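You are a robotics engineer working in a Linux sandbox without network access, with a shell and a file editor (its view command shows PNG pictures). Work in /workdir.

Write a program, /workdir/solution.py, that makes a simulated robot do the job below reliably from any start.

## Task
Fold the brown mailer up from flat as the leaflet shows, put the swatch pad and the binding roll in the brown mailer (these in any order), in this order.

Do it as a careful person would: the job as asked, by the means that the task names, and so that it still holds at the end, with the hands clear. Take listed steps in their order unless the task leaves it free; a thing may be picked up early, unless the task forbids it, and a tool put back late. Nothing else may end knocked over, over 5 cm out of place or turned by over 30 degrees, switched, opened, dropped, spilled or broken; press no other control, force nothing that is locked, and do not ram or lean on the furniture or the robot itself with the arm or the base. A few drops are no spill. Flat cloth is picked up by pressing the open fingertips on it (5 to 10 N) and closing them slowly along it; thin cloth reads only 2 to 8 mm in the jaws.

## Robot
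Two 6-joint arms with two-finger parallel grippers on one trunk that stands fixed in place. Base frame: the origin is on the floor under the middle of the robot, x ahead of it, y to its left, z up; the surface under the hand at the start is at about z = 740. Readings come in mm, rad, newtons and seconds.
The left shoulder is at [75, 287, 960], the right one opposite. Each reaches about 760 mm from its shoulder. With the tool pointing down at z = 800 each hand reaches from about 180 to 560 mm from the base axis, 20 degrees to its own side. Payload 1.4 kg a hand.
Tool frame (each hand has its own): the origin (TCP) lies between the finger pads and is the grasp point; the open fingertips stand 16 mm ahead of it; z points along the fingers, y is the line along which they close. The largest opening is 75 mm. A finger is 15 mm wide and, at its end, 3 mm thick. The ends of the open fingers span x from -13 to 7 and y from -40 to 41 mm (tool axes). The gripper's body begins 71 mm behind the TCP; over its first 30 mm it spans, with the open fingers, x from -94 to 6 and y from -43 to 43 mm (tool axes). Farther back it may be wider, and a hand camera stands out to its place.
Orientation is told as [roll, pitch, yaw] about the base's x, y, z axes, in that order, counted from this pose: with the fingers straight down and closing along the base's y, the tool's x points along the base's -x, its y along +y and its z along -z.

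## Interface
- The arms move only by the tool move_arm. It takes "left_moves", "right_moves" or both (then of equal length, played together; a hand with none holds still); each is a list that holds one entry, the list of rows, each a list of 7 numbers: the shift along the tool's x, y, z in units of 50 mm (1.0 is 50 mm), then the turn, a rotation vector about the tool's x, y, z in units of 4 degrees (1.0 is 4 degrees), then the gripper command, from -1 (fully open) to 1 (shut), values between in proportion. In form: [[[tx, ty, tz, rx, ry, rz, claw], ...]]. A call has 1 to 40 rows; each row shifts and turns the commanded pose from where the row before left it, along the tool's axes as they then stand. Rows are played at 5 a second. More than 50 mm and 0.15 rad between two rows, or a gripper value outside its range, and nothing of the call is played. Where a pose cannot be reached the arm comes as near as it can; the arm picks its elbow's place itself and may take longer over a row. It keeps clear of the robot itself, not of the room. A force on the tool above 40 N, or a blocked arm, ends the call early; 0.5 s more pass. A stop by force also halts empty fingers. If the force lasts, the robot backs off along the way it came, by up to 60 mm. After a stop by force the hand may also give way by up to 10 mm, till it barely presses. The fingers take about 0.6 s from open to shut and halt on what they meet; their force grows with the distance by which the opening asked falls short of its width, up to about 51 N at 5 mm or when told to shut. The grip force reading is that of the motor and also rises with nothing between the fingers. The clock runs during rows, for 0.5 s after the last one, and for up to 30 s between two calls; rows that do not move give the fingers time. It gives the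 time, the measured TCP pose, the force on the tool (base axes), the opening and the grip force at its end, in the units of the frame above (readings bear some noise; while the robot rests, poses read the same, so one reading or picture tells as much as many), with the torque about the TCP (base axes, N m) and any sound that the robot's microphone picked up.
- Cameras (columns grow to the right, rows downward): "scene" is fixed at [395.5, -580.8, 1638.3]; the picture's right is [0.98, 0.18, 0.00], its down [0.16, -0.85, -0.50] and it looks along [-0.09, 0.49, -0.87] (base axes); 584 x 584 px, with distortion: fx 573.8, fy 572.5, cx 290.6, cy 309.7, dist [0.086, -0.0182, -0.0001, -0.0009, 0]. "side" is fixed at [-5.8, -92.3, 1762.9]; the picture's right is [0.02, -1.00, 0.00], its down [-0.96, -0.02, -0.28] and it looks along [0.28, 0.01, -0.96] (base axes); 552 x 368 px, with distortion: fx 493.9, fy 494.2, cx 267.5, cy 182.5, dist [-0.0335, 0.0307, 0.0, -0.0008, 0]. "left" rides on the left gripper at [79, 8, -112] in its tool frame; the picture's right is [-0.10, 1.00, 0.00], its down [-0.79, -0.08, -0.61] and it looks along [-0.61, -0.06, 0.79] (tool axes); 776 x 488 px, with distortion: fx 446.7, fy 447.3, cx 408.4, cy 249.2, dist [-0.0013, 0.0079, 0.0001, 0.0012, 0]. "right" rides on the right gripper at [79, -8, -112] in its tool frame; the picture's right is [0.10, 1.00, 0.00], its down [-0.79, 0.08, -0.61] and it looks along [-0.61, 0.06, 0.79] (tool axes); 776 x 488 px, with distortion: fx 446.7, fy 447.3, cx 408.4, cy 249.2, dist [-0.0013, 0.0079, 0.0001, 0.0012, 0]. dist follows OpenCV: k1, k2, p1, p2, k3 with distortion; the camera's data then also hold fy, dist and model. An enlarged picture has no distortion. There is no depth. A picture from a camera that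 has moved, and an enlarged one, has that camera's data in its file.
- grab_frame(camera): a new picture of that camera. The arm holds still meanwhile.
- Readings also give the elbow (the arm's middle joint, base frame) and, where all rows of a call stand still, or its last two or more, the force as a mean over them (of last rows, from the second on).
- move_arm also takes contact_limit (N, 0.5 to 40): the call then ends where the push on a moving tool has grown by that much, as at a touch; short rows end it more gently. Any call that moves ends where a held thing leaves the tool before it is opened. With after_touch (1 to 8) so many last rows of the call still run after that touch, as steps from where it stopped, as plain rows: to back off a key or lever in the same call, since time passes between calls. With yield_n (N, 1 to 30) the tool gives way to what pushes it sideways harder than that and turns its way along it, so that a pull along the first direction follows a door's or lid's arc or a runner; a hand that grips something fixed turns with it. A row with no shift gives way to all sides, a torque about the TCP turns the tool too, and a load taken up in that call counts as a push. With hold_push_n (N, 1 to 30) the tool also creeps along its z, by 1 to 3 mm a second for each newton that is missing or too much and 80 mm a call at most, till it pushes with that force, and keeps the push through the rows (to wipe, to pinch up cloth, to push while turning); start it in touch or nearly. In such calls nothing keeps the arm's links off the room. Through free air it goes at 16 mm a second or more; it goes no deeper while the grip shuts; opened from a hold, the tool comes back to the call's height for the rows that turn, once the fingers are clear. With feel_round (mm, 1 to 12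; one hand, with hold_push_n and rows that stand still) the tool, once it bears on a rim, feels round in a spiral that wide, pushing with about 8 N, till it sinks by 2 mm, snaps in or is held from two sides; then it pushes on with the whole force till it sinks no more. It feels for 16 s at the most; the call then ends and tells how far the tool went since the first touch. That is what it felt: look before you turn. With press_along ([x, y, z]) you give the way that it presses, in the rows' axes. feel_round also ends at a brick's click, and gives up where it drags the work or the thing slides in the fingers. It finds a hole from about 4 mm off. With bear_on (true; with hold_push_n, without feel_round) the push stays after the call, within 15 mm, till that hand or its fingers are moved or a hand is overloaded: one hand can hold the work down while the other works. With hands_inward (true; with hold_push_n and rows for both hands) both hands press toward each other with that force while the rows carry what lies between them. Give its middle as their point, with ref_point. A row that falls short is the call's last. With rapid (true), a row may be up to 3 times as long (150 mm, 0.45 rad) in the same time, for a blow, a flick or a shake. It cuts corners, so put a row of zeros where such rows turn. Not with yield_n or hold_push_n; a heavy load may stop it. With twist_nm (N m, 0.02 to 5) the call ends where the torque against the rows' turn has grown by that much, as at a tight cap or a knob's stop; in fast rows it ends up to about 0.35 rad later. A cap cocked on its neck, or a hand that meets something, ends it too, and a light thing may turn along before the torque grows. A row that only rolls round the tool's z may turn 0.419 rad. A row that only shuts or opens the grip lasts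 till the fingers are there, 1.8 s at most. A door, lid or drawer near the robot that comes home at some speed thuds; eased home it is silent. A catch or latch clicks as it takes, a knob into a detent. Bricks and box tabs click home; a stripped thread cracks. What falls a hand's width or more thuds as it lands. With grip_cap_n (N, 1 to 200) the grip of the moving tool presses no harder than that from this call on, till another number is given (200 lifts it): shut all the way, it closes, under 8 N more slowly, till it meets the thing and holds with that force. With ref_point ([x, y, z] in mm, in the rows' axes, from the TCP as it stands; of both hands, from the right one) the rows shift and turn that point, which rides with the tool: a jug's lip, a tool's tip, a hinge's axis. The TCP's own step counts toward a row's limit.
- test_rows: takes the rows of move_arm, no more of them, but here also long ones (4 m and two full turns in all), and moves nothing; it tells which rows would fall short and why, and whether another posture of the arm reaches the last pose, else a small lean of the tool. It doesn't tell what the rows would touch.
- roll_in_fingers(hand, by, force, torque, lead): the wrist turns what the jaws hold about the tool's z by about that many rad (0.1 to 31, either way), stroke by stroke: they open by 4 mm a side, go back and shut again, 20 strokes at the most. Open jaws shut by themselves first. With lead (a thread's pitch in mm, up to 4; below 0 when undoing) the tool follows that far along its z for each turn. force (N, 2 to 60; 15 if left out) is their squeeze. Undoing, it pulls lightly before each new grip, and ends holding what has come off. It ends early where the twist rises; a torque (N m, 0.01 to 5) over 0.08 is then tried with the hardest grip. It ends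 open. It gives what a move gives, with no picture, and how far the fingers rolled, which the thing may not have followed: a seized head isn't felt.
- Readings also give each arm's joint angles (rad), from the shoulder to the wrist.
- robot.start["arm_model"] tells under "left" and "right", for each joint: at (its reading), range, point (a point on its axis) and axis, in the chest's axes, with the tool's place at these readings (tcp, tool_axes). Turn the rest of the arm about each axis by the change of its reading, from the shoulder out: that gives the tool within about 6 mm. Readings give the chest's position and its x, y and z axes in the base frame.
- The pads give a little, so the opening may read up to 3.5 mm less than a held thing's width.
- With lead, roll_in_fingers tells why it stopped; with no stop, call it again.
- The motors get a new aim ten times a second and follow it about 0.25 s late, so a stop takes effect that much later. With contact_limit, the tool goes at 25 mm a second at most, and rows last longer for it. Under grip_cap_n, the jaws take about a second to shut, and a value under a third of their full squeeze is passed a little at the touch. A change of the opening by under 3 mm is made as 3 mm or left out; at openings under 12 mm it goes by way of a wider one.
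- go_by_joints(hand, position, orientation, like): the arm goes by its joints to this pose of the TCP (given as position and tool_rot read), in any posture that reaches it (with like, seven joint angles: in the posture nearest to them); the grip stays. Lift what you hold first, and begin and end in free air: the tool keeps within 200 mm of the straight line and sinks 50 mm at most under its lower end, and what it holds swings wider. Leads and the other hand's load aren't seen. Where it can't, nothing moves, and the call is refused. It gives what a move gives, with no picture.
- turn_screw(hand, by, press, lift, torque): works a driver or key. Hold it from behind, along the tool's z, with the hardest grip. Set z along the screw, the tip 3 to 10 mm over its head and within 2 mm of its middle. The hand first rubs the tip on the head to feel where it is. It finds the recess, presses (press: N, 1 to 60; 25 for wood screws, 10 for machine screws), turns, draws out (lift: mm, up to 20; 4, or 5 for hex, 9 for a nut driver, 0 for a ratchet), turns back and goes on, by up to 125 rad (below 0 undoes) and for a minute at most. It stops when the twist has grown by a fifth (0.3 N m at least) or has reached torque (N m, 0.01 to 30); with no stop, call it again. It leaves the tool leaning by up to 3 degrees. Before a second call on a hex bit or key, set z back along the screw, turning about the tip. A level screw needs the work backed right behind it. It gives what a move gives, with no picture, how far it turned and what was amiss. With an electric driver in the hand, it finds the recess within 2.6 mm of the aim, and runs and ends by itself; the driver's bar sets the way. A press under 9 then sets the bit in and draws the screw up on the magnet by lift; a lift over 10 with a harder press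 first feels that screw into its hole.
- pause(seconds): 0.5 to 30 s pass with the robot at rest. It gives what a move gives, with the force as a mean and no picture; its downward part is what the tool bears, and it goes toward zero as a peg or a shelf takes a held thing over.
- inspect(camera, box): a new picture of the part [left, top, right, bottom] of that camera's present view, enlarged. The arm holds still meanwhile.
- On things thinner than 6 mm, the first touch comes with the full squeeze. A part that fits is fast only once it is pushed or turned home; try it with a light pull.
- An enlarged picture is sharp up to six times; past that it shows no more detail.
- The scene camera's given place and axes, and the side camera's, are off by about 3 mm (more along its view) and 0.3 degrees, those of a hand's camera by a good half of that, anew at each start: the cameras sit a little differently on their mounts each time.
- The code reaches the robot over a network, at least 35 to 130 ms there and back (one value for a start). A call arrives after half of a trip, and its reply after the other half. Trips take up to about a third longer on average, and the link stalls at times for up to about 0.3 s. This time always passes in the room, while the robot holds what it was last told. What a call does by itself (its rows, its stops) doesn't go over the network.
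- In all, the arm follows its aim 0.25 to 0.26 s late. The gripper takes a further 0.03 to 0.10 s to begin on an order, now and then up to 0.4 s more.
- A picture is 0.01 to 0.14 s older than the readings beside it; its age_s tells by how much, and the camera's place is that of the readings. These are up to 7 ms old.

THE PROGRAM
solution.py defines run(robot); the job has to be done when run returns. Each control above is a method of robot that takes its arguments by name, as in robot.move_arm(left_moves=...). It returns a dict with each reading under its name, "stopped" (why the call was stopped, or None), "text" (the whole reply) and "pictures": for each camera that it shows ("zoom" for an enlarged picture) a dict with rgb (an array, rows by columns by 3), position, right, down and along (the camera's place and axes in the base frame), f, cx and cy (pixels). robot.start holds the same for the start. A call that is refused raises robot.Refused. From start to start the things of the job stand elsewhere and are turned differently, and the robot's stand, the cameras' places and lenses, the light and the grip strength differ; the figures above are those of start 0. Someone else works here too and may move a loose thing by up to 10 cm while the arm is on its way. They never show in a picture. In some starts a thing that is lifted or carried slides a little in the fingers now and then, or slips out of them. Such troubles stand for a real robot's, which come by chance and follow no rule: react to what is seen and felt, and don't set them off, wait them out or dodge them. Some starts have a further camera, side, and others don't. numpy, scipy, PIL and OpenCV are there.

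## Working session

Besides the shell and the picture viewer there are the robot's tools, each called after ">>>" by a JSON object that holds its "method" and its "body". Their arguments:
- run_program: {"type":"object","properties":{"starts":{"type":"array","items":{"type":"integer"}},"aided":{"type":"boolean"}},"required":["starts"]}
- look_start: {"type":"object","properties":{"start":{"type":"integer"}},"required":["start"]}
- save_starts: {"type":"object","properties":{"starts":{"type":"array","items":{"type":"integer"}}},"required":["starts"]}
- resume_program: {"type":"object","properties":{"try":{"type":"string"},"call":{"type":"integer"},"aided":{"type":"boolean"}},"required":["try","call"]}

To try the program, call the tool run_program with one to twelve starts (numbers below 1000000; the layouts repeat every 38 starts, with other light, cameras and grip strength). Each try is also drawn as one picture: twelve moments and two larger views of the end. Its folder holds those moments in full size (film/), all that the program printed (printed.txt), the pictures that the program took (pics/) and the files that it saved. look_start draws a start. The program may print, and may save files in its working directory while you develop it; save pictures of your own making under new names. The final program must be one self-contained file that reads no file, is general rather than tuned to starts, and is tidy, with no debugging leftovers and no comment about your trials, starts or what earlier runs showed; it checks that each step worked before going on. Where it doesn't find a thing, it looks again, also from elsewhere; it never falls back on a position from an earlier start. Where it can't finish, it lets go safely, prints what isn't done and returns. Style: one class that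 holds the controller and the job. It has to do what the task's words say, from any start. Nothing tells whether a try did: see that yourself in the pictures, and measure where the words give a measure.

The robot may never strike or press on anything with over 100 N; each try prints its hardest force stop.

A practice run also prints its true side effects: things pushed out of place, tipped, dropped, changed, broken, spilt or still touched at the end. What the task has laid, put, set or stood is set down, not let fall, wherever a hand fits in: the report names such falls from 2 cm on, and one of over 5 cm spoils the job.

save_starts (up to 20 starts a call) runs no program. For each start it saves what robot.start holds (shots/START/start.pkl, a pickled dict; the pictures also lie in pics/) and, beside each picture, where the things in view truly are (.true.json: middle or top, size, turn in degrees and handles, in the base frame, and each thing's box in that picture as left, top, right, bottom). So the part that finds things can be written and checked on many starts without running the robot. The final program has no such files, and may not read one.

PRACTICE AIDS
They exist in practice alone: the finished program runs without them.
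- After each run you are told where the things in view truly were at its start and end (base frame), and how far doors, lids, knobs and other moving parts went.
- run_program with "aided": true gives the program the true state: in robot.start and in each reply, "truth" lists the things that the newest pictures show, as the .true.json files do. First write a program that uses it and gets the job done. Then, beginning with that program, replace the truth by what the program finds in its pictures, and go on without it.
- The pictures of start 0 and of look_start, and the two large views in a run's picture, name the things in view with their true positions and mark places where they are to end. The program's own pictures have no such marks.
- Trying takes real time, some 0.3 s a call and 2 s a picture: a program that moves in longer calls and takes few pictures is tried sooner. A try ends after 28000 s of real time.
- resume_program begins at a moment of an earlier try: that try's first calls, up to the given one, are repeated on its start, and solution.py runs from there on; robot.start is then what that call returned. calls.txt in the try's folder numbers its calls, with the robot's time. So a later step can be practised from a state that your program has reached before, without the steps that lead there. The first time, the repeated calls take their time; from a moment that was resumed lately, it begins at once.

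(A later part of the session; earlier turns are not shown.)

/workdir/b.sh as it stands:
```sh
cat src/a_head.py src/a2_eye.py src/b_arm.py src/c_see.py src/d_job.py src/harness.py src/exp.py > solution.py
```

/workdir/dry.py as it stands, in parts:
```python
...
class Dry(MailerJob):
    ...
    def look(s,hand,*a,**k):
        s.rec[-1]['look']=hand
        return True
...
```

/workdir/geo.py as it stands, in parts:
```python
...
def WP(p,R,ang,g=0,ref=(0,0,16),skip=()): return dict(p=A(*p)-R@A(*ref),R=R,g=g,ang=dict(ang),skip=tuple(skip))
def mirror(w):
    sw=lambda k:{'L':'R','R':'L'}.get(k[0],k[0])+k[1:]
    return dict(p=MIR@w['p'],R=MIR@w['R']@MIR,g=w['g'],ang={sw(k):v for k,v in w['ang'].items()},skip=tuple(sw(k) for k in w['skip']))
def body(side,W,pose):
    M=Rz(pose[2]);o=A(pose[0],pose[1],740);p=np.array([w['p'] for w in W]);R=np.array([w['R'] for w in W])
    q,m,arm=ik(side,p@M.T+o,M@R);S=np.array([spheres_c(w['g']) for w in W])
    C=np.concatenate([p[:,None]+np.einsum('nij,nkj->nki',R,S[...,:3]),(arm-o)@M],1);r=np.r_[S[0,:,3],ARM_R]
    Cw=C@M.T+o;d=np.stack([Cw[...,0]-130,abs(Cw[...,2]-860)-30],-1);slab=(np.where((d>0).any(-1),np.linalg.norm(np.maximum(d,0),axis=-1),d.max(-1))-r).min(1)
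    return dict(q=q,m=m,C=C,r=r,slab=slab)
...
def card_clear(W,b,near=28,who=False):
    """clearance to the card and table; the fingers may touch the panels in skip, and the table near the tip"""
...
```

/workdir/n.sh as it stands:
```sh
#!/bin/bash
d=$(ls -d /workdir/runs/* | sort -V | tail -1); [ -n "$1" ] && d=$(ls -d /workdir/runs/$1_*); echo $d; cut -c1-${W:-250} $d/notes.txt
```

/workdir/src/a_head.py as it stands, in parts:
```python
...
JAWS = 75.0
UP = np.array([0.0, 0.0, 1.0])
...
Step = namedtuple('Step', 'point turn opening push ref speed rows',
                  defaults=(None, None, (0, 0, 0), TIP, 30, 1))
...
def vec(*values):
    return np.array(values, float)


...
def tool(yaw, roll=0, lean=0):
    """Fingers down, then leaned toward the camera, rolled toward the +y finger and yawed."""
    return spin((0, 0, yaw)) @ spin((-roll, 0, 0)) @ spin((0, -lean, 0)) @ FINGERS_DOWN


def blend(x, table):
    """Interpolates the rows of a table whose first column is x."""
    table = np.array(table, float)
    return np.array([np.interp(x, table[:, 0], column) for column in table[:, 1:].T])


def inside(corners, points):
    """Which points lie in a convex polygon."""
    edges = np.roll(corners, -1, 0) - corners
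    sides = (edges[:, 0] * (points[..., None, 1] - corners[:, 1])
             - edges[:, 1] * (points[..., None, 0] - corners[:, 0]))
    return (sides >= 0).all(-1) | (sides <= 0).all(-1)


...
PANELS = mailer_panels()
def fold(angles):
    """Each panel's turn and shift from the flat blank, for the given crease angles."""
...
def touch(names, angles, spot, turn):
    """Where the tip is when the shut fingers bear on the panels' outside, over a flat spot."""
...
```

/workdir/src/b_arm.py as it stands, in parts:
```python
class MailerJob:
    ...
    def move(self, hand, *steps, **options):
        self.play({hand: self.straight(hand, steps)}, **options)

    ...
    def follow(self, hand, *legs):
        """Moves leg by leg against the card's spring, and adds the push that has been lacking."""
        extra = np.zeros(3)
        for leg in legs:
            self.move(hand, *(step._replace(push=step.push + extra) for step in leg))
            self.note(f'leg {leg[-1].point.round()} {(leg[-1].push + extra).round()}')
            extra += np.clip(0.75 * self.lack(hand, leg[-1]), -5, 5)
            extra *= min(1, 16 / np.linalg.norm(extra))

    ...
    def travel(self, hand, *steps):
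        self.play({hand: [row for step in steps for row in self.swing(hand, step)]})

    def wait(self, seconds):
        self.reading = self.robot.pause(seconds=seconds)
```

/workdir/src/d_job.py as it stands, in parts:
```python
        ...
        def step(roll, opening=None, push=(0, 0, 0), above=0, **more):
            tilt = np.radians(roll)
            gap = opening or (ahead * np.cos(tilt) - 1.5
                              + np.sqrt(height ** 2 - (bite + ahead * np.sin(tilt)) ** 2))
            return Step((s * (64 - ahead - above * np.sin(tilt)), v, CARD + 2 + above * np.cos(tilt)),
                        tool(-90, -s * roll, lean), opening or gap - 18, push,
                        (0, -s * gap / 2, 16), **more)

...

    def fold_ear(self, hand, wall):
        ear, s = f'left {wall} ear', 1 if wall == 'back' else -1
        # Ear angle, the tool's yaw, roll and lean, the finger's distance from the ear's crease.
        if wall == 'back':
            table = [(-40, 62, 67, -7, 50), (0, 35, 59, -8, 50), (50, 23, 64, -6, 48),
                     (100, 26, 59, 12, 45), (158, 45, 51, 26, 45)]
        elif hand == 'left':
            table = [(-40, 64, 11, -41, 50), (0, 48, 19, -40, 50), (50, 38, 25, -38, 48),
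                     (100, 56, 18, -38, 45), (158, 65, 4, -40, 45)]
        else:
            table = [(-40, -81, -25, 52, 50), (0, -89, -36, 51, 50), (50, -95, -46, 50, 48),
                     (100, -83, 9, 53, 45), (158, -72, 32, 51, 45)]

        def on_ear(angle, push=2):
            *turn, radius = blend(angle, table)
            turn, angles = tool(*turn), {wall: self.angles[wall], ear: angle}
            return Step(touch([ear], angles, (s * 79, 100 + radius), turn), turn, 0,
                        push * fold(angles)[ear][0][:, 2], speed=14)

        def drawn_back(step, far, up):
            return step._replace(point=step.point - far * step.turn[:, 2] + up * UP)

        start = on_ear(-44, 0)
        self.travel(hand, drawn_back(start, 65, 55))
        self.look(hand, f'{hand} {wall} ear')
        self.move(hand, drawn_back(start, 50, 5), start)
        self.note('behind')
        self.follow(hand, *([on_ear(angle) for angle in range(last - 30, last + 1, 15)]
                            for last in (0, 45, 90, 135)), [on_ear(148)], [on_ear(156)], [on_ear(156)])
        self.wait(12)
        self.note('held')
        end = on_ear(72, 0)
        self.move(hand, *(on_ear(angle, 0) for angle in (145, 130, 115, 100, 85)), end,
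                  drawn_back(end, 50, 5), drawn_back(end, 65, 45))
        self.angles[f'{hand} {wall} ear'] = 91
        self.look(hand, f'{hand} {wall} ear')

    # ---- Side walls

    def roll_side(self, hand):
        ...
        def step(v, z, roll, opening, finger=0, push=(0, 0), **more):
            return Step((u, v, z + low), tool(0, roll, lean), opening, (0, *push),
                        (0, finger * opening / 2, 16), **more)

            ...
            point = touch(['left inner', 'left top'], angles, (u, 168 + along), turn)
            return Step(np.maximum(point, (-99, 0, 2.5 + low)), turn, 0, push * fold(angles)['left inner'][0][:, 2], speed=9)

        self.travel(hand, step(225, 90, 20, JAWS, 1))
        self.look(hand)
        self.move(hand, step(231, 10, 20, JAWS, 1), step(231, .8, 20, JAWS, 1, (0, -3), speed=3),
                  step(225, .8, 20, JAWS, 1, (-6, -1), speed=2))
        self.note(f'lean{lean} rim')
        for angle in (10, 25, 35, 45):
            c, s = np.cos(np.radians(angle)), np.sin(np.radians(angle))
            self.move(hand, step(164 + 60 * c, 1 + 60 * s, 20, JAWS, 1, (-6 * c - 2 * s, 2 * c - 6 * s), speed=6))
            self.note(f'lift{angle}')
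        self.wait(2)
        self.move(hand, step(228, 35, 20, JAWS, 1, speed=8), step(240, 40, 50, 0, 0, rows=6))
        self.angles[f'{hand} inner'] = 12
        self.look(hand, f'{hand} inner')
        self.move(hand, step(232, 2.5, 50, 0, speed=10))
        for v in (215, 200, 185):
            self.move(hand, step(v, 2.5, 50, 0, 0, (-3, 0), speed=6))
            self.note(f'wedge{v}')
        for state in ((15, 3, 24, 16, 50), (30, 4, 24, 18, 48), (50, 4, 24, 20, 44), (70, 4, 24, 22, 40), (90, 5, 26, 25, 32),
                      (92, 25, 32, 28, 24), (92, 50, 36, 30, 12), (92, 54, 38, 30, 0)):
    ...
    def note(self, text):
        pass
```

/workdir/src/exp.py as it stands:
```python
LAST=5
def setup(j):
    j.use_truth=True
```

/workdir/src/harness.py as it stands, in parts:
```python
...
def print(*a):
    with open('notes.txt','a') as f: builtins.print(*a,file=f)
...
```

```bash
cd /workdir; W=150 ./n.sh
```

```text
/workdir/runs/077_start25
resumed /workdir/runs/076_start25/states.pkl 4
== stage 4 at 154.0
[159] look0: l(-16,49,90) e(-2,-1,0) F(-2,3,0) g50/0 Lbe=-36 front=19 back=93 Rbe=-36 lid=-7  
[162] hold: l(18,38,9) e(-1,-1,0) F(0,2,23) g50/0   
[162] look1: r(-135,111,110) e(0,1,0) F(0,-2,0) g0/40   
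[165] behind: r(-133,68,5) e(-1,1,0) F(-2,1,1) g0/40   
[170] under: r(-119,68,5) e(-4,1,0) F(-7,4,2) g0/40   
[171] leg [-106.   67.   21.] [4. 0. 4.]: r(-113,68,19) e(-7,1,-2) F(-7,4,1) g0/40 front=34  
[173] leg [-86.  67.  40.] [ 7. -1.  0.]: r(-88,69,40) e(-2,2,0) F(-7,2,4) g0/40 front=65 M[ 1.6 -0.1  0.7] 
[174] leg [-69.  67.  45.] [ 8. -2. -4.]: r(-67,68,46) e(1,1,1) F(-7,0,0) g0/40 front=88 M[1.6 0.1 0.7] 
[176] leg [-54.  67.  45.] [ 8. -2. -6.]: r(-51,67,44) e(2,0,0) F(-6,1,2) g0/40 front=110 M[ 1.7 -0.1  0.7] 
[178] leg [-40.  67.  38.] [ 6. -2. -6.]: r(-39,67,38) e(1,0,0) F(-4,1,3) g0/40 front=128 M[ 1.6 -0.   0.7] 
[179] over136 r46 f6 short1.3: r(-36,66,37) e(-2,-1,0) F(-4,0,4) g0/40 front=132 M[ 1.6 -0.1  0.7] 
[180] over142 r46 f8 short1.9: r(-33,66,34) e(-3,-1,0) F(-5,1,7) g0/40 Lfe=-5 front=137 Rfe=-5 M[ 1.6 -0.1  0.7] 
[181] over146 r46 f10 short2.0: r(-31,66,32) e(-2,-1,1) F(-7,0,11) g0/40 Lfe=-14 front=142 Rfe=-14 M[ 1.6 -0.1  0.7] 
[183] over149 r46 f12 short1.9: r(-29,65,30) e(-2,-2,1) F(-8,0,13) g0/40 Lfe=-22 front=145 Rfe=-22 M[ 1.6 -0.   0.7] 
[184] over149 r46 f14 short0.9: r(-29,65,29) e(-1,-2,0) F(-7,-1,12) g0/40 Lfe=-29 front=147 Rfe=-29 M[ 1.6 -0.1  0.7] 
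[185] over149 r46 f15 short1.0: r(-29,65,29) e(-2,-2,0) F(-6,-1,13) g0/40  M[ 1.7 -0.1  0.7] 
[201] held: r(-28,65,29) e(-1,-2,0) F(-5,-2,12) g0/40 Lfe=-32 Rfe=-32 M[ 1.8 -0.3  0.8] 
[204] look2: r(-96,90,100) e(-1,0,0) F(1,-2,-2) g0/40 Lfe=-16 front=88 Rfe=-16 M[ 1.8 -0.1  0.8] 
== stage 5 at 204.2
[210] look3: r(96,129,91) e(-2,5,-10) F(0,2,-2) g0/40 back=90  
[213] behind: r(154,90,46) e(8,1,25) F(-6,8,10) g0/40 Lbe=-39 back=82 Rbe=-38 lid=-9 Rw=-8 M[3.1 3.1 2.7] 
[216] leg [ 76. 150.  17.] [-2.  0. -0.]: r(77,148,21) e(1,-2,4) F(0,-1,2) g0/40 Lbe=-36 Rbe=15 lid=-8 Rw=-1 M[3.1 3.1 2.6] 
[218] leg [ 34. 139.  15.] [-2. -1. -1.]: r(43,141,21) e(10,2,6) F(3,3,7) g0/40 back=84 Rbe=42 M[3.1 3.1 2.7] 
[219] leg [ 18. 105.  14.] [-2. -2. -2.]: r(9,103,9) e(-8,-3,-4) F(2,0,0) g0/40 back=82 Rbe=36 M[2.8 3.2 2.6] 
[221] leg [29. 71. 14.] [ 0. -1. -1.]: r(26,72,9) e(-3,1,-5) F(2,-1,-2) g0/40  M[2.8 3.2 2.6] 
[222] leg [37. 64. 15.] [ 1. -1. -1.]: r(35,65,13) e(-1,2,-2) F(0,1,-1) g0/40  M[2.7 3.2 2.6] 
[223] leg [42. 60. 15.] [ 2. -1. -1.]: r(43,61,16) e(1,1,0) F(-2,1,2) g0/40  M[2.8 3.3 2.6] 
[224] leg [42. 60. 15.] [ 2. -1. -1.]: r(43,61,16) e(1,0,1) F(-1,1,1) g0/40  M[2.8 3.3 2.6] 
[236] held: r(43,60,16) e(1,0,1) F(1,0,0) g0/40  M[2.8 3.2 2.6] 
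[240] look4: r(-5,171,89) e(0,0,-1) F(2,-1,-1) g0/40  M[2.8 3.1 2.6] 
[245] look5: r(-132,177,107) e(1,1,0) F(1,0,-2) g0/40   
[247] behind: r(-93,132,23) e(15,5,8) F(-5,2,13) g0/40   
[249] leg [-70. 150.  16.] [2. 0. 0.]: r(-61,152,22) e(9,2,6) F(-3,-1,5) g0/40 Rfe=10  
[250] leg [-32. 136.  17.] [ 0. -2. -1.]: r(-28,137,21) e(4,1,4) F(-4,2,7) g0/40 Rfe=47  
[253] leg [-19. 105.  18.] [-2. -3. -1.]: r(-12,113,17) e(7,8,-1) F(-4,3,12) g0/40 Rfe=82  
[254] leg [-30.  71.  17.] [-4. -5. -3.]: r(-40,67,17) e(-10,-4,0) F(2,1,1) g0/40 front=83 Rfe=153  
[255] leg [-37.  64.  17.] [-2. -3. -2.]: r(-42,63,17) e(-5,-1,-1) F(-3,1,2) g0/40 Rfe=158  
[256] leg [-41.  61.  17.] [-2. -2. -1.]: r(-43,60,16) e(-2,-1,-1) F(2,1,1) g0/40 Rfe=161  
[257] leg [-41.  61.  17.] [-1. -1. -1.]: r(-43,61,16) e(-2,0,-1) F(-1,0,1) g0/41   
[269] held: r(-43,61,17) e(-2,-1,-1) F(0,0,1) g0/40   
[274] look6: r(-37,171,100) e(0,1,-1) F(1,0,-1) g0/40 Rfe=95  
== stage 6 at 273.8
```

```bash
cd /workdir; cat > t44.py <<'E'
exec(open('dry.py').read().split("if __name__")[0])
from scipy.spatial.distance import cdist
import time
np.set_printoptions(precision=0,suppress=True,linewidth=200)
POSES=[(378,-22,8),(378,130,12),(385,280,10),(420,0,15),(420,260,15)]
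KS=eval(sys.argv[2]);wall=sys.argv[1];s=1 if wall=='back' else -1;ear=f'left {wall} ear';E='Lbe' if s>0 else 'Lfe'
back=np.arange(0,66.,2);half=np.interp(back,(0,10,25,45,65),(2.5,4,7,14,22))
FIN=np.vstack([np.c_[x,y,-back] for x in(5.5+0*back,-6-back) for y in(half,-half)])
AN=[-44 if s>0 else -32,-20,0,15,30,50,75,100,120,140,158];FR={a:fold({wall:90,ear:a})[ear] for a in AN}
def contact(a,r,H,R):
    T,S=FR[a];f=FIN@R.T@T+(s*(64+H),100+r,0);o=inside(PANELS[ear].corners,f);z=np.where(o,f[:,2],-99);k=z.argmax()
    w=np.exp((z-z[k])/2.5);c=(f*w[:,None]).sum(0)/w.sum()
    return T@(s*(64+H),100+r,-z[k])+S,abs(c[0])-64,c[1]-100,z[k]
hold={1:geo.mirror(geo.WP(vec(15,40,5),tool(-32,0,42),{},50)),-1:geo.WP(vec(16,40,5),tool(-10,0,34),{},50)}
HB={(k,q):geo.body(-k,[hold[k]],q) for k in(1,-1) for q in POSES}
K=[AN[0],0,50,100,158]
def ev(X,verbose=False):
    W=[];lev=[];off=[]
    for a in AN:
        *t,r,H=[np.interp(a,K,c) for c in X.T];R=tool(*t);p,zc,rc,o=contact(a,r,H,R);lev.append(zc/max(rc,3));off.append(o)
        W.append(geo.WP(p,R,{'B':90,'F':90,'Lbe':90 if s<0 else a,'Lfe':a if s<0 else -18},0,skip=(E,)))
    ik=[];hh=[];sl=[]
    for k in KS:
        Wk=W if k>0 else [geo.mirror(w) for w in W]
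        for q in POSES:
            b=geo.body(k,Wk,q);ik.append(b['m']);sl.append(b['slab'])
            if q in (POSES[0],POSES[2]):
                h=HB[k,q];hh.append((cdist(b['C'][:,30:].reshape(-1,3),h['C'][0,30:]).reshape(len(W),-1,len(h['r'])-30)-b['r'][30:,None]-h['r'][30:]).min((1,2)))
            if q==POSES[1]: cc=geo.card_clear(Wk,b);nf=len(b['r'])-32;tb=(b['C'][:,nf:,2]-b['r'][nf:]).min(1)
    ik,hh,sl=np.min(ik,0),np.min(hh,0),np.min(sl,0);lev=np.array(lev);off=np.array(off)
    if verbose: print('lev',lev*100,'\noff',off,'\nik',ik,'\nhands',hh,'\nslab',sl,'\ncard',cc,'\ntable',tb)
    pen=lambda x,l:(np.maximum(0,l-x)**1.3).sum()
    return (lev**2*((.1,.2,.5,1,1,1,.5,.5,1,1,1) if s>0 else (.5,.5,1,2,2,2,1,.5,1,1,1))).sum()*6+.1*(pen(ik,20)+pen(hh,18)+pen(sl,20)+2*pen(cc,10)+2*pen(tb,24)+2*pen(-off,-9))+(np.diff(X[:,:3],axis=0)**2).sum()/2000
X=np.array(eval(sys.argv[3]),float)
rng=np.random.default_rng(0);c=ev(X,True);t0=time.time()
while time.time()-t0<float(sys.argv[4]):
    sg=rng.choice([2,5,10]);D=rng.normal(size=X.shape)*sg*(rng.random((5,1))<.4)*(1,1,1,.3,.3);Y=X+D;Y[:,3]=np.clip(Y[:,3],36,(52,48,44,42,42));Y[:,4]=np.clip(Y[:,4],22,40);d=ev(Y)
    if d<c: X,c=Y,d
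print(wall,c,np.c_[K,X].round().astype(int).tolist());ev(X.round(),True)
E
(python3 t44.py back "[1,-1]" "[(77,47,-19,52,38),(41,43,9,48,34),(20,45,20,44,26),(22,45,28,42,24),(35,42,35,42,24)]" 150 > o1.txt; python3 t44.py front "[1]" "[(64,11,-41,48,22),(48,19,-40,48,22),(38,25,-38,44,22),(56,18,-38,42,22),(65,4,-40,42,22)]" 100 >> o1.txt) & python3 t44.py front "[-1]" "[(-81,-25,30,48,22),(-89,-30,35,48,22),(-95,-20,40,44,22),(-83,9,42,42,22),(-72,25,42,42,22)]" 200 > o2.txt; wait; cat o1.txt o2.txt
```

```text
lev [110.  90.  78.  71.  68.  64.  59.  56.  56.  63.  74.] 
off [19. 17. 16. 14. 10.  7.  6.  5.  3.  2.  2.] 
ik [36. 37. 48. 63. 76. 77. 51. 38. 35. 42. 52.] 
hands [ 87. 103. 119. 133. 144. 138. 120.  98.  76.  54.  35.] 
slab [139. 148. 140. 121. 101.  83.  72.  55.  51.  55.  64.] 
card [14. 14. 15. 27. 31. 27. 26. 24. 12.  8. 11.] 
table [41. 60. 64. 60. 56. 50. 48. 45. 45. 46. 45.]
back 20.59692803945451 [[-44, 77, 38, -18, 52, 40], [0, 34, 54, -7, 48, 37], [50, 30, 60, 4, 44, 22], [100, 24, 53, 22, 42, 22], [158, 37, 52, 30, 42, 22]]
lev [88. 86. 76. 68. 62. 52. 52. 51. 52. 57. 66.] 
off [ 9. 13. 10.  9.  6.  6.  5.  4.  3.  2.  2.] 
ik [20. 24. 23. 47. 70. 71. 63. 43. 34. 23. 27.] 
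hands [ 86. 134. 172. 171. 167. 158. 138. 113.  91.  68.  44.] 
slab [161. 161. 133. 115.  97.  82.  65.  47.  35.  34.  38.] 
card [16. 29. 40. 34. 30. 22. 23. 23. 16. 11. 11.] 
table [55. 50. 44. 39. 35. 25. 30. 34. 33. 33. 32.]
lev [36. 35. 36. 37. 40. 44. 63. 68. 68. 69. 76.] 
off [31. 25. 18. 13.  9.  5.  3.  5.  4.  5.  5.] 
ik [ 83.  94.  67.  56.  48.  41.  64.  93. 100.  87.  65.] 
hands [166. 170. 170. 167. 161. 148. 136. 123. 108.  96.  86.] 
slab [ 65.  70.  81.  95. 108. 123. 137. 145. 157. 162. 156.] 
card [15. 15. 15. 15. 14. 14. 15. 16. 14. 11. 15.] 
table [18. 17. 15. 15. 15. 15. 17. 20. 22. 23. 25.]
front 23.538878934555846 [[-32, 79, 7, -39, 52, 24], [0, 66, 21, -34, 48, 22], [50, 33, 26, -33, 44, 22], [100, 53, 23, -34, 42, 22], [158, 62, 3, -41, 42, 22]]
lev [40. 42. 41. 40. 41. 44. 63. 69. 68. 69. 73.] 
off [14. 11.  9.  9.  8.  6.  3.  5.  5.  5.  5.] 
ik [ 23.  56.  76. 105.  82.  55.  79. 111. 107. 100.  80.] 
hands [175. 183. 181. 173. 162. 144. 132. 120. 105.  94.  85.] 
slab [ 61.  70.  68.  80.  95. 116. 126. 129. 148. 163. 161.] 
card [21. 23. 23. 22. 22. 22. 21. 19. 13. 10. 12.] 
table [27. 27. 25. 25. 24. 23. 23. 24. 24. 24. 23.]
lev [50. 47. 47. 55. 70. 88. 96. 85. 75. 70. 89.] 
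off [5. 5. 4. 3. 3. 4. 7. 6. 4. 3. 4.] 
ik [30. 31. 41. 65. 67. 57. 57. 13.  2. -0.  3.] 
hands [109. 116. 125. 121. 117. 110.  96.  75.  62.  53.  51.] 
slab [ 71.  71.  77. 104. 129. 147. 181. 147. 124. 109. 122.] 
card [38. 31. 23. 22. 22. 22. 23. 18. 11.  8.  8.] 
table [68. 65. 56. 54. 52. 48. 48. 45. 44. 43. 42.]
front 31.347197343520424 [[-32, -93, -36, 48, 52, 22], [0, -93, -45, 46, 48, 22], [50, -96, -33, 48, 44, 22], [100, -76, 15, 49, 42, 22], [158, -84, 15, 50, 42, 22]]
lev [41. 41. 42. 44. 50. 68. 87. 75. 74. 72. 84.] 
off [8. 6. 5. 4. 2. 3. 4. 4. 4. 3. 2.] 
ik [20. 19. 25. 22. 21. 23. 88. 35. 26. 22. 23.] 
hands [163. 165. 162. 156. 145. 132. 107.  90.  76.  64.  58.] 
slab [ 46.  44.  38.  66.  92. 121. 173. 167. 157. 150. 148.] 
card [23. 24. 22. 22. 22. 22. 22. 12. 14. 21. 11.] 
table [23. 24. 24. 25. 25. 24. 27. 25. 24. 24. 23.]
```

```bash
cd /workdir; python3 - <<'E'
s=open('src/d_job.py').read()
a=s.index("    def fold_ear");b=s.index("    # ---- Side walls")
s=s[:a]+"""    def fold_ear(self, hand, wall):
        ear, s = f'left {wall} ear', 1 if wall == 'back' else -1
        # Ear angle, the tool's yaw, roll and lean, the tip's place along and up the ear.
        if wall == 'back':
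            table = [(-44, 77, 40, -18, 52, 39), (0, 36, 50, -4, 48, 36), (50, 30, 57, 6, 43, 25),
                     (100, 24, 52, 22, 40, 24), (158, 37, 52, 30, 41, 23)]
        elif hand == 'left':
            table = [(-32, 79, 7, -39, 50, 24), (0, 66, 21, -34, 47, 22), (50, 33, 26, -33, 43, 22),
                     (100, 53, 23, -34, 40, 23), (158, 62, 3, -41, 41, 22)]
        else:
            table = [(-32, -93, -36, 46, 50, 23), (0, -93, -44, 44, 47, 22), (50, -96, -33, 46, 43, 22),
                     (100, -76, 15, 48, 40, 23), (158, -84, 15, 49, 41, 22)]

        def on_ear(angle, push=3):
            *turn, along, up = blend(angle, table)
            turn, angles = tool(*turn), {wall: self.angles[wall], ear: angle}
            return Step(touch([ear], angles, (s * (64 + up), 100 + along), turn), turn, 0,
                        push * fold(angles)[ear][0][:, 2], speed=10)

        def drawn_back(step, far, up):
            return step._replace(point=step.point - far * step.turn[:, 2] + up * UP)

        start = on_ear(table[0][0], 0)
        self.travel(hand, drawn_back(start, 95, 25))
        self.look(hand, f'{hand} {wall} ear')
        self.move(hand, drawn_back(start, 50, 10), start)
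        self.note('behind')
        self.follow(hand, *([on_ear(last - 12), on_ear(last)] for last in range(-12, 140, 24)),
                    [on_ear(146)], [on_ear(153)], [on_ear(155)])
        self.wait(12)
        self.note('held')
        end = on_ear(72, 0)
        self.move(hand, *(on_ear(angle, 0) for angle in (145, 130, 115, 100, 85)), end,
                  drawn_back(end, 50, 10), drawn_back(end, 75, 35))
        self.angles[f'{hand} {wall} ear'] = 91
        self.look(hand, f'{hand} {wall} ear')

"""+s[b:]
open('src/d_job.py','w').write(s)
E
sed -i 's/LAST=5/LAST=6/' src/exp.py; sh b.sh; python3 dry.py "[(410,125,12),(378,20,10),(400,240,15)]"; python3 smoke.py 77 5
```

```text
(410, 125, 12) 415 raise_back_wall<raise_back_wall l card 12 [152,153,122]F
the right hand cannot reach [ 277. -220.  851.] fold_ear<ears_r
(378, 20, 10) 188 raise_back_wall<raise_back_wall l card 11 [153,153,121]F; fold_ear<ears_r r ik 11 [-131,-210,98]F
(400, 240, 15) 416 raise_back_wall<raise_back_wall l card 11 [149,153,121]F
ok 158 s, 4601 chars
resume 077_start25 [['108', '204.2'], ['109', '204.3']]
```

```bash
cd /workdir; python3 - <<'E'
s=open('src/d_job.py').read()
s=s.replace("self.travel(hand, drawn_back(start, 95, 25))","self.travel(hand, drawn_back(start, 95, 25) if s > 0 else drawn_back(start, 35, 60))")
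s=s.replace("self.move(hand, drawn_back(start, 50, 10), start)","self.move(hand, drawn_back(start, 30, 10), start)")
open('src/d_job.py','w').write(s)
E
sh b.sh; python3 dry.py "[(410,125,12),(378,20,10),(378,-22,8),(400,240,15)]"; python3 smoke.py 77 5
```

```text
(410, 125, 12) 414 raise_back_wall<raise_back_wall l card 12 [152,153,122]F
(378, 20, 10) 415 raise_back_wall<raise_back_wall l card 11 [153,153,121]F
(378, -22, 8) 415 raise_back_wall<raise_back_wall l card 11 [152,153,121]F
(400, 240, 15) 415 raise_back_wall<raise_back_wall l card 11 [149,153,121]F
ok 157 s, 4601 chars
resume 077_start25 [['108', '204.2'], ['109', '204.3']]<string>:553: RuntimeWarning: divide by zero encountered in scalar divide
```

>>> {"method": "resume_program", "body": {"try": "077_start25", "call": 108, "aided": true}}

```text
start 25: the program ran to its end; ended at 366 s after 73 calls; force stops 0; side effects: mailer is still touched; picture: runs/078_start25/film.png
truly, at the start (base frame, mm): brown mailer middle [410.0, 125.0, 741.0], turned -78.0 degrees; swatch pad middle [557.0, -105.0, 752.0], turned 164.0 degrees; brown mailer inside top [414.0, 126.0, 743.0], turned -78.0 degrees; binding roll middle [386.0, -208.0, 756.0], turned 56.0 degrees; brown mailer left outer wall middle [382.0, 254.0, 741.0], turned to 0.0 degrees (shut 90.0, open 0.0); brown mailer left wall top middle [375.0, 286.0, 741.0], turned to 0.0 degrees (shut 90.0, open 0.0); brown mailer left front ear middle [293.0, 231.0, 741.0], turned to 0.0 degrees (shut 90.0, open 0.0); brown mailer left back ear middle [472.0, 270.0, 741.0], turned to 0.0 degrees (shut 90.0, open 0.0); brown mailer left inner wall middle [368.0, 317.0, 741.0], turned to 0.0 degrees (shut 90.0, open 0.0); brown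 mailer front wall middle [320.0, 105.0, 741.0], turned to 0.0 degrees (shut 90.0, open 0.0); brown mailer right inner wall middle [452.0, -67.0, 741.0], turned to 0.0 degrees (shut 90.0, open 0.0); brown mailer back wall middle [501.0, 145.0, 741.0], turned to 0.0 degrees (shut 90.0, open 0.0); brown mailer right front ear middle [348.0, -20.0, 741.0], turned to -0.0 degrees (shut 90.0, open 0.0); brown mailer right wall top middle [445.0, -36.0, 741.0], turned to 0.0 degrees (shut 90.0, open 0.0); brown mailer right outer wall middle [439.0, -5.0, 741.0], turned to 0.0 degrees (shut 90.0, open 0.0); brown mailer left lid wing middle [568.0, 276.0, 741.0], turned to 0.0 degrees (shut 90.0, open 0.0)
truly, at the end (base frame, mm): brown mailer middle [415.0, 125.0, 741.0], turned -77.0 degrees; swatch pad middle [563.0, -107.0, 752.0], turned 162.0 degrees; brown mailer inside top [419.0, 126.0, 743.0], turned -77.0 degrees; binding roll middle [386.0, -208.0, 756.0], turned 56.0 degrees; brown mailer right back ear middle [476.0, 36.0, 772.0], turned to 89.7 degrees (shut 90.0, open 0.0); brown mailer right front ear middle [398.0, 20.0, 773.0], turned to 92.1 degrees (shut 90.0, open 0.0); brown mailer back wall middle [480.0, 140.0, 770.0], turned to 83.4 degrees (shut 90.0, open 0.0); brown mailer front wall middle [348.0, 109.0, 770.0], turned to 81.2 degrees (shut 90.0, open 0.0); brown mailer right outer wall middle [445.0, -4.0, 742.0], turned to 0.0 degrees (shut 90.0, open 0.0); brown mailer left lid wing middle [472.0, 255.0, 862.0], turned to 1.1 degrees (shut 90.0, open 0.0); brown mailer left front ear middle [353.0, 212.0, 773.0], turned to 91.9 degrees (shut 90.0, open 0.0); brown mailer right wall top middle [453.0, -36.0, 742.0], turned to -0.0 degrees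 (shut 90.0, open 0.0); brown mailer left wall top middle [377.0, 285.0, 742.0], turned to -0.0 degrees (shut 90.0, open 0.0); brown mailer left inner wall middle [370.0, 316.0, 742.0], turned to -0.0 degrees (shut 90.0, open 0.0); brown mailer left back ear middle [430.0, 230.0, 772.0], turned to 91.6 degrees (shut 90.0, open 0.0); brown mailer left outer wall middle [385.0, 254.0, 742.0], turned to 0.0 degrees (shut 90.0, open 0.0)
truly, parts that move: brown mailer left outer wall turns from 90 (shut) to 0 (open) degrees: 0 at the start, 0 to 0 on the way, 0 at the end; brown mailer left wall top turns from 90 (shut) to 0 (open) degrees: 0 at the start, 0 to 0 on the way, -0 at the end; brown mailer left front ear turns from 90 (shut) to 0 (open) degrees: 0 at the start, -31.8 to 153.8 on the way, 91.9 at the end; brown mailer left back ear turns from 90 (shut) to 0 (open) degrees: 0 at the start, -35.6 to 153.2 on the way, 91.6 at the end; brown mailer left inner wall turns from 90 (shut) to 0 (open) degrees: 0 at the start, 0 to 0 on the way, -0 at the end; brown mailer front wall turns from 90 (shut) to 0 (open) degrees: 0 at the start, 0 to 147.7 on the way, 81.2 at the end; brown mailer right inner wall turns from 90 (shut) to 0 (open) degrees: 0 at the start, 0 to 0 on the way, -0 at the end; brown mailer back wall turns from 90 (shut) to 0 (open) degrees: 0 at the start, 0 to 93.4 on the way, 83.4 at the end
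```

```bash
cd /workdir; W=130 ./n.sh
```

```text
/workdir/runs/078_start25
resumed /workdir/runs/077_start25/states.pkl 5
== stage 5 at 205.3
[212] look0: r(56,172,136) e(-1,1,-2) F(0,0,0) g0/40 Lfe=-16 Lbe=-36 front=88 back=92 Rfe=-16 Rbe=-36 lid=-7  
[215] behind: r(106,130,45) e(-1,1,2) F(-1,0,0) g0/40   
[216] leg [ 86. 145.  40.] [-3.  1. -0.]: r(82,143,41) e(-4,-2,1) F(-3,-1,2) g0/41 back=90 Rbe=-3  
[218] leg [ 64. 148.  35.] [-2. -1. -1.]: r(59,147,32) e(-5,-1,-3) F(3,0,-1) g0/40 Rbe=22  
[220] leg [ 42. 140.  28.] [-0. -2. -0.]: r(41,140,29) e(0,0,1) F(3,0,-1) g0/40 back=93 Rbe=38  
[221] leg [ 29. 127.  24.] [ 1. -3. -1.]: r(31,127,25) e(1,0,0) F(3,1,-3) g0/40 Rbe=60  
[222] leg [ 23. 111.  23.] [ 1. -2. -0.]: r(25,111,24) e(2,0,1) F(2,0,-2) g0/40 Rbe=84  
[223] leg [23. 93. 23.] [ 2. -2.  0.]: r(26,94,25) e(3,1,2) F(1,0,-2) g0/41 back=90 Rbe=108  
[224] leg [30. 76. 23.] [ 3. -2. -0.]: r(34,76,28) e(4,0,5) F(-1,1,-2) g0/40 back=84 Rbe=132  
[225] leg [37. 68. 23.] [ 3. -1. -1.]: r(40,69,26) e(2,1,3) F(-2,1,1) g0/40 Rbe=144  
[226] leg [41. 65. 23.] [ 4. -2. -2.]: r(42,67,23) e(0,2,0) F(-2,1,1) g0/40 Rbe=148  
[227] leg [42. 64. 23.] [ 5. -3. -3.]: r(43,65,23) e(1,1,0) F(-1,1,-2) g0/40 Rbe=150  
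[239] held: r(43,65,22) e(0,0,-1) F(1,0,0) g0/40   
[244] look1: r(-17,165,100) e(1,1,-1) F(3,0,-1) g0/41 Rbe=90  
[249] look2: r(-112,164,102) e(1,1,-1) F(1,-2,-2) g0/40   
[252] behind: r(-100,138,23) e(-1,0,0) F(-1,1,2) g0/40   
[253] leg [-81. 146.  23.] [3. 1. 0.]: r(-75,149,27) e(6,3,3) F(-1,0,2) g0/40 Rfe=-3  
[255] leg [-60. 146.  24.] [ 3. -2. -1.]: r(-58,146,25) e(2,0,2) F(0,0,-1) g0/40 Rfe=14  
[256] leg [-41. 138.  24.] [ 2. -3. -2.]: r(-42,136,25) e(-1,-1,1) F(-3,1,1) g0/40 Rfe=37  
[258] leg [-31. 126.  25.] [ 2. -4. -2.]: r(-33,123,26) e(-2,-3,1) F(-2,2,1) g0/40 Rfe=63  
[259] leg [-25. 110.  25.] [ 1. -4. -3.]: r(-23,108,27) e(1,-2,1) F(-1,0,0) g0/40 Rfe=88  
[260] leg [-25.  93.  26.] [-0. -4. -3.]: r(-26,92,26) e(-1,-1,0) F(-1,0,1) g0/40 front=85 Rfe=109  
[262] leg [-31.  76.  25.] [-1. -3. -3.]: r(-34,77,24) e(-3,0,-1) F(1,0,0) g0/40 front=82 Rfe=133  
[263] leg [-38.  68.  24.] [-1. -2. -3.]: r(-42,70,22) e(-3,1,-2) F(-1,2,0) g0/40 Rfe=146  
[263] leg [-43.  65.  24.] [-1. -2. -2.]: r(-44,66,23) e(-1,1,-2) F(3,-1,0) g0/41 Rfe=152  
[264] leg [-44.  64.  24.] [-1. -2. -2.]: r(-45,66,23) e(-1,1,-2) F(4,0,-1) g0/40 Rfe=154  
[277] held: r(-45,66,22) e(-1,1,-2) F(2,0,0) g0/40   
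[282] look3: r(-40,173,109) e(0,1,-1) F(0,0,0) g0/41 Rfe=92  
== stage 6 at 282.3
[288] unhold: l(-14,50,93) e(0,0,-1) F(1,-1,-1) g50/0   
[291] look4: r(-15,50,91) e(0,0,1) F(-1,1,2) g50/0   
[295] hold: r(16,37,9) e(0,-3,1) F(-2,-1,23) g50/0   
[298] look5: l(55,171,136) e(-1,1,-1) F(0,-1,0) g0/17   
[302] behind: l(105,129,43) e(-1,0,0) F(-1,1,1) g0/17   
[304] leg [ 86. 145.  40.] [-3.  1. -0.]: l(86,142,43) e(-1,-3,4) F(2,-1,4) g0/18 Lbe=-1 back=81  
[305] leg [ 64. 148.  35.] [-3. -0. -1.]: l(58,148,31) e(-6,0,-4) F(3,0,-2) g0/17 Lbe=23 back=87  
[306] leg [ 42. 140.  28.] [-1. -2. -1.]: l(42,139,29) e(0,-1,0) F(1,1,1) g0/18 Lbe=38 back=91  
[308] leg [ 29. 127.  24.] [ 0. -2. -1.]: l(30,126,24) e(1,-1,0) F(0,2,-2) g0/18 Lbe=61  
[309] leg [ 23. 111.  23.] [ 0. -1.  1.]: l(25,110,25) e(3,-1,1) F(0,1,-2) g0/17 Lbe=85  
[310] leg [23. 93. 23.] [0. 0. 1.]: l(27,93,26) e(4,1,3) F(1,1,-3) g0/17 Lbe=110  
[311] leg [30. 76. 23.] [1. 1. 1.]: l(34,78,25) e(4,2,2) F(-1,1,1) g0/17 Lbe=133 back=87  
[312] leg [37. 68. 23.] [1. 1. 1.]: l(40,70,24) e(3,2,1) F(-1,1,-1) g0/18 Lbe=147  
[313] leg [41. 65. 23.] [1. 1. 1.]: l(43,67,24) e(2,2,1) F(1,1,2) g0/17 Lbe=152 back=83  
[314] leg [42. 64. 23.] [0. 1. 1.]: l(43,65,24) e(1,1,0) F(-1,1,0) g0/18   
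[326] held: l(43,65,24) e(1,1,1) F(0,0,0) g0/18   
[331] look6: l(-17,165,100) e(0,1,-1) F(1,-1,-1) g0/17 Lbe=92  
[334] look7: l(-105,156,112) e(0,0,1) F(-2,-1,0) g0/17   
[337] behind: l(-106,133,23) e(0,0,-1) F(-2,0,1) g0/18   
[338] leg [-88. 144.  23.] [3. 1. 0.]: l(-81,145,22) e(7,1,-1) F(-2,-1,2) g0/18 Lfe=-2  
[340] leg [-65. 147.  23.] [ 1. -0.  1.]: l(-63,146,24) e(3,-1,1) F(-1,1,1) g0/18 Lfe=18  
[341] leg [-46. 141.  24.] [ 0. -1.  1.]: l(-46,139,25) e(0,-1,1) F(-3,1,2) g0/18 Lfe=38  
[343] leg [-30. 125.  25.] [-1. -1.  1.]: l(-34,124,26) e(-4,-1,1) F(1,1,0) g0/18 Lfe=59  
[344] leg [-25. 109.  25.] [-1. -1.  1.]: l(-28,109,26) e(-4,0,1) F(3,1,-2) g0/17 Lfe=85  
[345] leg [-25.  93.  26.] [-1. -0.  1.]: l(-27,92,27) e(-3,-1,1) F(-1,1,2) g0/17 Lfe=110  
[346] leg [-30.  77.  25.] [-2.  0.  1.]: l(-34,78,26) e(-3,1,1) F(-1,0,1) g0/18 Lfe=132  
[347] leg [-37.  70.  24.] [-2. -0. -0.]: l(-39,71,24) e(-2,1,0) F(1,1,1) g0/18 Lfe=145  
[348] leg [-40.  66.  24.] [-2.  0. -0.]: l(-42,67,23) e(-2,1,-1) F(1,0,-1) g0/17 Lfe=152  
[349] leg [-42.  66.  24.] [-1.  0.  0.]: l(-43,67,23) e(-2,1,-1) F(0,1,0) g0/17 Lfe=154  
[361] held: l(-43,66,23) e(-2,1,-1) F(0,0,1) g0/18   
[366] look8: l(-14,163,116) e(-1,-1,-1) F(-1,-1,-1) g0/17 Lfe=92  
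== stage 7 at 366.3
```

```bash
cd /workdir; sed -i 's/LAST=6/LAST=7/' src/exp.py; sed -i 's|extra \*= min(1, 16 / np.linalg.norm(extra))|extra *= 16 / max(np.linalg.norm(extra), 16)|' src/b_arm.py; sh b.sh; python3 smoke.py 78 7; tail -1 runs/078*/calls.txt
```

```text
ok 49 s, 2026 chars
resume 078_start25 [['180', '366.3'], ['181', '366.4']]
181 366.4 s grab_frame
```

>>> {"method": "resume_program", "body": {"try": "078_start25", "call": 180, "aided": true}}

```text
start 25: the program ran to its end; ended at 385 s after 12 calls; force stops 1, the hardest at 40 N; side effects: mailer is still touched; picture: runs/079_start25/film.png
truly, at the start (base frame, mm): brown mailer middle [410.0, 125.0, 741.0], turned -78.0 degrees; swatch pad middle [557.0, -105.0, 752.0], turned 164.0 degrees; brown mailer inside top [414.0, 126.0, 743.0], turned -78.0 degrees; binding roll middle [386.0, -208.0, 756.0], turned 56.0 degrees; brown mailer left outer wall middle [382.0, 254.0, 741.0], turned to 0.0 degrees (shut 90.0, open 0.0); brown mailer left wall top middle [375.0, 286.0, 741.0], turned to 0.0 degrees (shut 90.0, open 0.0); brown mailer left front ear middle [293.0, 231.0, 741.0], turned to 0.0 degrees (shut 90.0, open 0.0); brown mailer left back ear middle [472.0, 270.0, 741.0], turned to 0.0 degrees (shut 90.0, open 0.0); brown mailer left inner wall middle [368.0, 317.0, 741.0], turned to 0.0 degrees (shut 90.0, open 0.0); brown mailer front wall middle [320.0, 105.0, 741.0], turned to 0.0 degrees (shut 90.0, open 0.0); brown mailer right inner wall middle [452.0, -67.0, 741.0], turned to 0.0 degrees (shut 90.0, open 0.0); brown mailer back wall middle [501.0, 145.0, 741.0], turned to 0.0 degrees (shut 90.0, open 0.0); brown mailer right front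 ear middle [348.0, -20.0, 741.0], turned to -0.0 degrees (shut 90.0, open 0.0); brown mailer right wall top middle [445.0, -36.0, 741.0], turned to 0.0 degrees (shut 90.0, open 0.0); brown mailer right outer wall middle [439.0, -5.0, 741.0], turned to 0.0 degrees (shut 90.0, open 0.0); brown mailer left lid wing middle [568.0, 276.0, 741.0], turned to 0.0 degrees (shut 90.0, open 0.0)
truly, at the end (base frame, mm): brown mailer middle [416.0, 125.0, 741.0], turned -77.0 degrees; swatch pad middle [564.0, -107.0, 752.0], turned 161.0 degrees; brown mailer inside top [420.0, 126.0, 743.0], turned -77.0 degrees; binding roll middle [386.0, -208.0, 756.0], turned 56.0 degrees; brown mailer left inner wall middle [371.0, 317.0, 745.0], turned to 2.1 degrees (shut 90.0, open 0.0); brown mailer right back ear middle [476.0, 37.0, 772.0], turned to 89.6 degrees (shut 90.0, open 0.0); brown mailer back wall middle [481.0, 141.0, 770.0], turned to 83.4 degrees (shut 90.0, open 0.0); brown mailer right front ear middle [399.0, 20.0, 773.0], turned to 92.0 degrees (shut 90.0, open 0.0); brown mailer left wall top middle [378.0, 286.0, 742.0], turned to 3.4 degrees (shut 90.0, open 0.0); brown mailer front wall middle [349.0, 110.0, 770.0], turned to 81.2 degrees (shut 90.0, open 0.0); brown mailer right outer wall middle [446.0, -4.0, 742.0], turned to 0.0 degrees (shut 90.0, open 0.0); brown mailer left outer wall middle [385.0, 254.0, 742.0], turned to 0.2 degrees (shut 90.0, open 0.0); brown mailer right wall top middle [454.0, -35.0, 742.0], turned to -0.0 degrees (shut 90.0, open 0.0); brown mailer lid middle [499.0, 145.0, 860.0], turned to -6.7 degrees (shut 90.0, open 0.0); brown mailer left back ear middle [431.0, 231.0, 772.0], turned to 91.5 degrees (shut 90.0, open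 0.0); brown mailer right lid wing middle [525.0, 35.0, 862.0], turned to -0.0 degrees (shut 90.0, open 0.0)
truly, parts that move: brown mailer left outer wall turns from 90 (shut) to 0 (open) degrees: 0 at the start, 0 to 2.7 on the way, 0.2 at the end; brown mailer left wall top turns from 90 (shut) to 0 (open) degrees: 0 at the start, 0 to 18 on the way, 3.4 at the end; brown mailer left front ear turns from 90 (shut) to 0 (open) degrees: 0 at the start, -15.6 to 153.8 on the way, 91.9 at the end; brown mailer left back ear turns from 90 (shut) to 0 (open) degrees: 0 at the start, -35.6 to 153.2 on the way, 91.5 at the end; brown mailer left inner wall turns from 90 (shut) to 0 (open) degrees: 0 at the start, 0 to 16.4 on the way, 2.1 at the end; brown mailer front wall turns from 90 (shut) to 0 (open) degrees: 0 at the start, 0 to 89 on the way, 81.2 at the end; brown mailer right inner wall turns from 90 (shut) to 0 (open) degrees: 0 at the start, 0 to 0 on the way, -0 at the end; brown mailer back wall turns from 90 (shut) to 0 (open) degrees: 0 at the start, 0 to 92.6 on the way, 83.4 at the end
```

```bash
cd /workdir; W=150 ./n.sh
```

```text
/workdir/runs/079_start25
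resumed /workdir/runs/078_start25/states.pkl 7
== stage 7 at 367.4
[370] look0: l(-16,189,104) e(-1,-1,0) F(2,0,0) g75/0 Lfe=92 Lbe=92 front=81 back=83 Rfe=92 Rbe=90 lid=-7  
[373] lean14 rim: l(-17,196,15) e(-2,6,0) F(-1,9,14) g75/0   
[374] lift10: l(-16,190,24) e(-1,2,-2) F(-1,7,-1) g75/0 Lo=2 Lt=2 Li=2  
[375] lift25: l(-17,187,37) e(-2,4,-3) F(-1,7,0) g75/0 Lt=8 Li=8  
[376] lift35: l(-17,184,46) e(-2,6,-3) F(2,9,0) g75/0 Lt=12 Li=12  
[377] lift45: l(-16,178,54) e(-1,7,-4) F(0,7,2) g75/0 Lt=18 Li=16  
[383] look1: l(-14,240,40) e(1,0,-1) F(0,-2,1) g45/0 Lo=0 Lt=3 Li=2  
EXC Trouble a move ended early (stopped in row 4 (left hand): the force on the tool passed its limit at 40 N (the readings are from after the stop); t
[385] end: l(-14,233,14) e(0,0,0) F(1,2,1) g21/0   
[385] end: r(25,31,19) e(10,-8,11) F(-1,0,3) g50/0   
```

```bash
cd /workdir; tail -5 runs/079*/calls.txt; python3 - <<'E'
s=open('src/d_job.py').read()
s=s.replace("for angle in (10, 25, 35, 45):","for angle in (10, 25, 35, 45, 55, 62):")
s=s.replace("self.move(hand, step(228, 35, 20, JAWS, 1, speed=8), step(240, 40, 50, 0, 0, rows=6))",
"self.move(hand, step(212, 50, 20, JAWS, 1, speed=8), step(235, 35, 20, JAWS, 1, speed=8),\n                  step(250, 45, 50, 0, 0, rows=6), step(245, 30, 50, 0, 0, rows=4), grip_cap_n=200)")
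open('src/d_job.py','w').write(s)
E
sh b.sh; python3 smoke.py 78 7
```

```text
188 377.1 s move_arm
189 379.8 s pause
190 382.7 s move_arm
191 382.8 s grab_frame
192 384.6 s move_arm
ok 53 s, 2144 chars
resume 078_start25 [['180', '366.3'], ['181', '366.4']]
```

>>> {"method": "resume_program", "body": {"try": "078_start25", "call": 180, "aided": true}}

```text
start 25: the program ran to its end; ended at 390 s after 16 calls; force stops 1, the hardest at 40 N; side effects: mailer is still touched; picture: runs/080_start25/film.png
truly, at the start (base frame, mm): brown mailer middle [410.0, 125.0, 741.0], turned -78.0 degrees; swatch pad middle [557.0, -105.0, 752.0], turned 164.0 degrees; brown mailer inside top [414.0, 126.0, 743.0], turned -78.0 degrees; binding roll middle [386.0, -208.0, 756.0], turned 56.0 degrees; brown mailer left outer wall middle [382.0, 254.0, 741.0], turned to 0.0 degrees (shut 90.0, open 0.0); brown mailer left wall top middle [375.0, 286.0, 741.0], turned to 0.0 degrees (shut 90.0, open 0.0); brown mailer left front ear middle [293.0, 231.0, 741.0], turned to 0.0 degrees (shut 90.0, open 0.0); brown mailer left back ear middle [472.0, 270.0, 741.0], turned to 0.0 degrees (shut 90.0, open 0.0); brown mailer left inner wall middle [368.0, 317.0, 741.0], turned to 0.0 degrees (shut 90.0, open 0.0); brown mailer front wall middle [320.0, 105.0, 741.0], turned to 0.0 degrees (shut 90.0, open 0.0); brown mailer right inner wall middle [452.0, -67.0, 741.0], turned to 0.0 degrees (shut 90.0, open 0.0); brown mailer back wall middle [501.0, 145.0, 741.0], turned to 0.0 degrees (shut 90.0, open 0.0); brown mailer right front ear middle [348.0, -20.0, 741.0], turned to -0.0 degrees (shut 90.0, open 0.0); brown mailer right wall top middle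 [445.0, -36.0, 741.0], turned to 0.0 degrees (shut 90.0, open 0.0); brown mailer right outer wall middle [439.0, -5.0, 741.0], turned to 0.0 degrees (shut 90.0, open 0.0); brown mailer left lid wing middle [568.0, 276.0, 741.0], turned to 0.0 degrees (shut 90.0, open 0.0)
truly, at the end (base frame, mm): brown mailer middle [420.0, 115.0, 741.0], turned -76.0 degrees; swatch pad middle [571.0, -112.0, 752.0], turned 161.0 degrees; brown mailer inside top [424.0, 116.0, 743.0], turned -76.0 degrees; binding roll middle [386.0, -208.0, 756.0], turned 56.0 degrees; brown mailer left inner wall middle [374.0, 305.0, 749.0], turned to 4.9 degrees (shut 90.0, open 0.0); brown mailer back wall middle [486.0, 131.0, 770.0], turned to 83.3 degrees (shut 90.0, open 0.0); brown mailer right back ear middle [482.0, 27.0, 772.0], turned to 89.5 degrees (shut 90.0, open 0.0); brown mailer left wall top middle [381.0, 275.0, 743.0], turned to 6.3 degrees (shut 90.0, open 0.0); brown mailer right front ear middle [405.0, 9.0, 773.0], turned to 91.9 degrees (shut 90.0, open 0.0); brown mailer front wall middle [354.0, 99.0, 770.0], turned to 81.2 degrees (shut 90.0, open 0.0); brown mailer right outer wall middle [451.0, -14.0, 742.0], turned to 0.4 degrees (shut 90.0, open 0.0); brown mailer left outer wall middle [389.0, 243.0, 742.0], turned to 0.9 degrees (shut 90.0, open 0.0); brown mailer lid middle [503.0, 135.0, 860.0], turned to -6.7 degrees (shut 90.0, open 0.0); brown mailer right wall top middle [459.0, -46.0, 742.0], turned to 0.0 degrees (shut 90.0, open 0.0); brown mailer left back ear middle [435.0, 220.0, 772.0], turned to 91.4 degrees (shut 90.0, open 0.0); brown mailer left front ear middle [358.0, 201.0, 773.0], turned to 91.7 degrees (shut 90.0, open 0.0)
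truly, parts that move: brown mailer left outer wall turns from 90 (shut) to 0 (open) degrees: 0 at the start, 0 to 2.4 on the way, 0.9 at the end; brown mailer left wall top turns from 90 (shut) to 0 (open) degrees: 0 at the start, 0 to 19.7 on the way, 6.3 at the end; brown mailer left front ear turns from 90 (shut) to 0 (open) degrees: 0 at the start, 0 to 91.9 on the way, 91.7 at the end; brown mailer left back ear turns from 90 (shut) to 0 (open) degrees: 0 at the start, 0 to 91.6 on the way, 91.4 at the end; brown mailer left inner wall turns from 90 (shut) to 0 (open) degrees: 0 at the start, 0 to 17.3 on the way, 4.9 at the end; brown mailer front wall turns from 90 (shut) to 0 (open) degrees: 0 at the start, 0 to 81.2 on the way, 81.2 at the end; brown mailer right inner wall turns from 90 (shut) to 0 (open) degrees: 0 at the start, 0 to 0 on the way, 0 at the end; brown mailer back wall turns from 90 (shut) to 0 (open) degrees: 0 at the start, 0 to 83.4 on the way, 83.3 at the end
```

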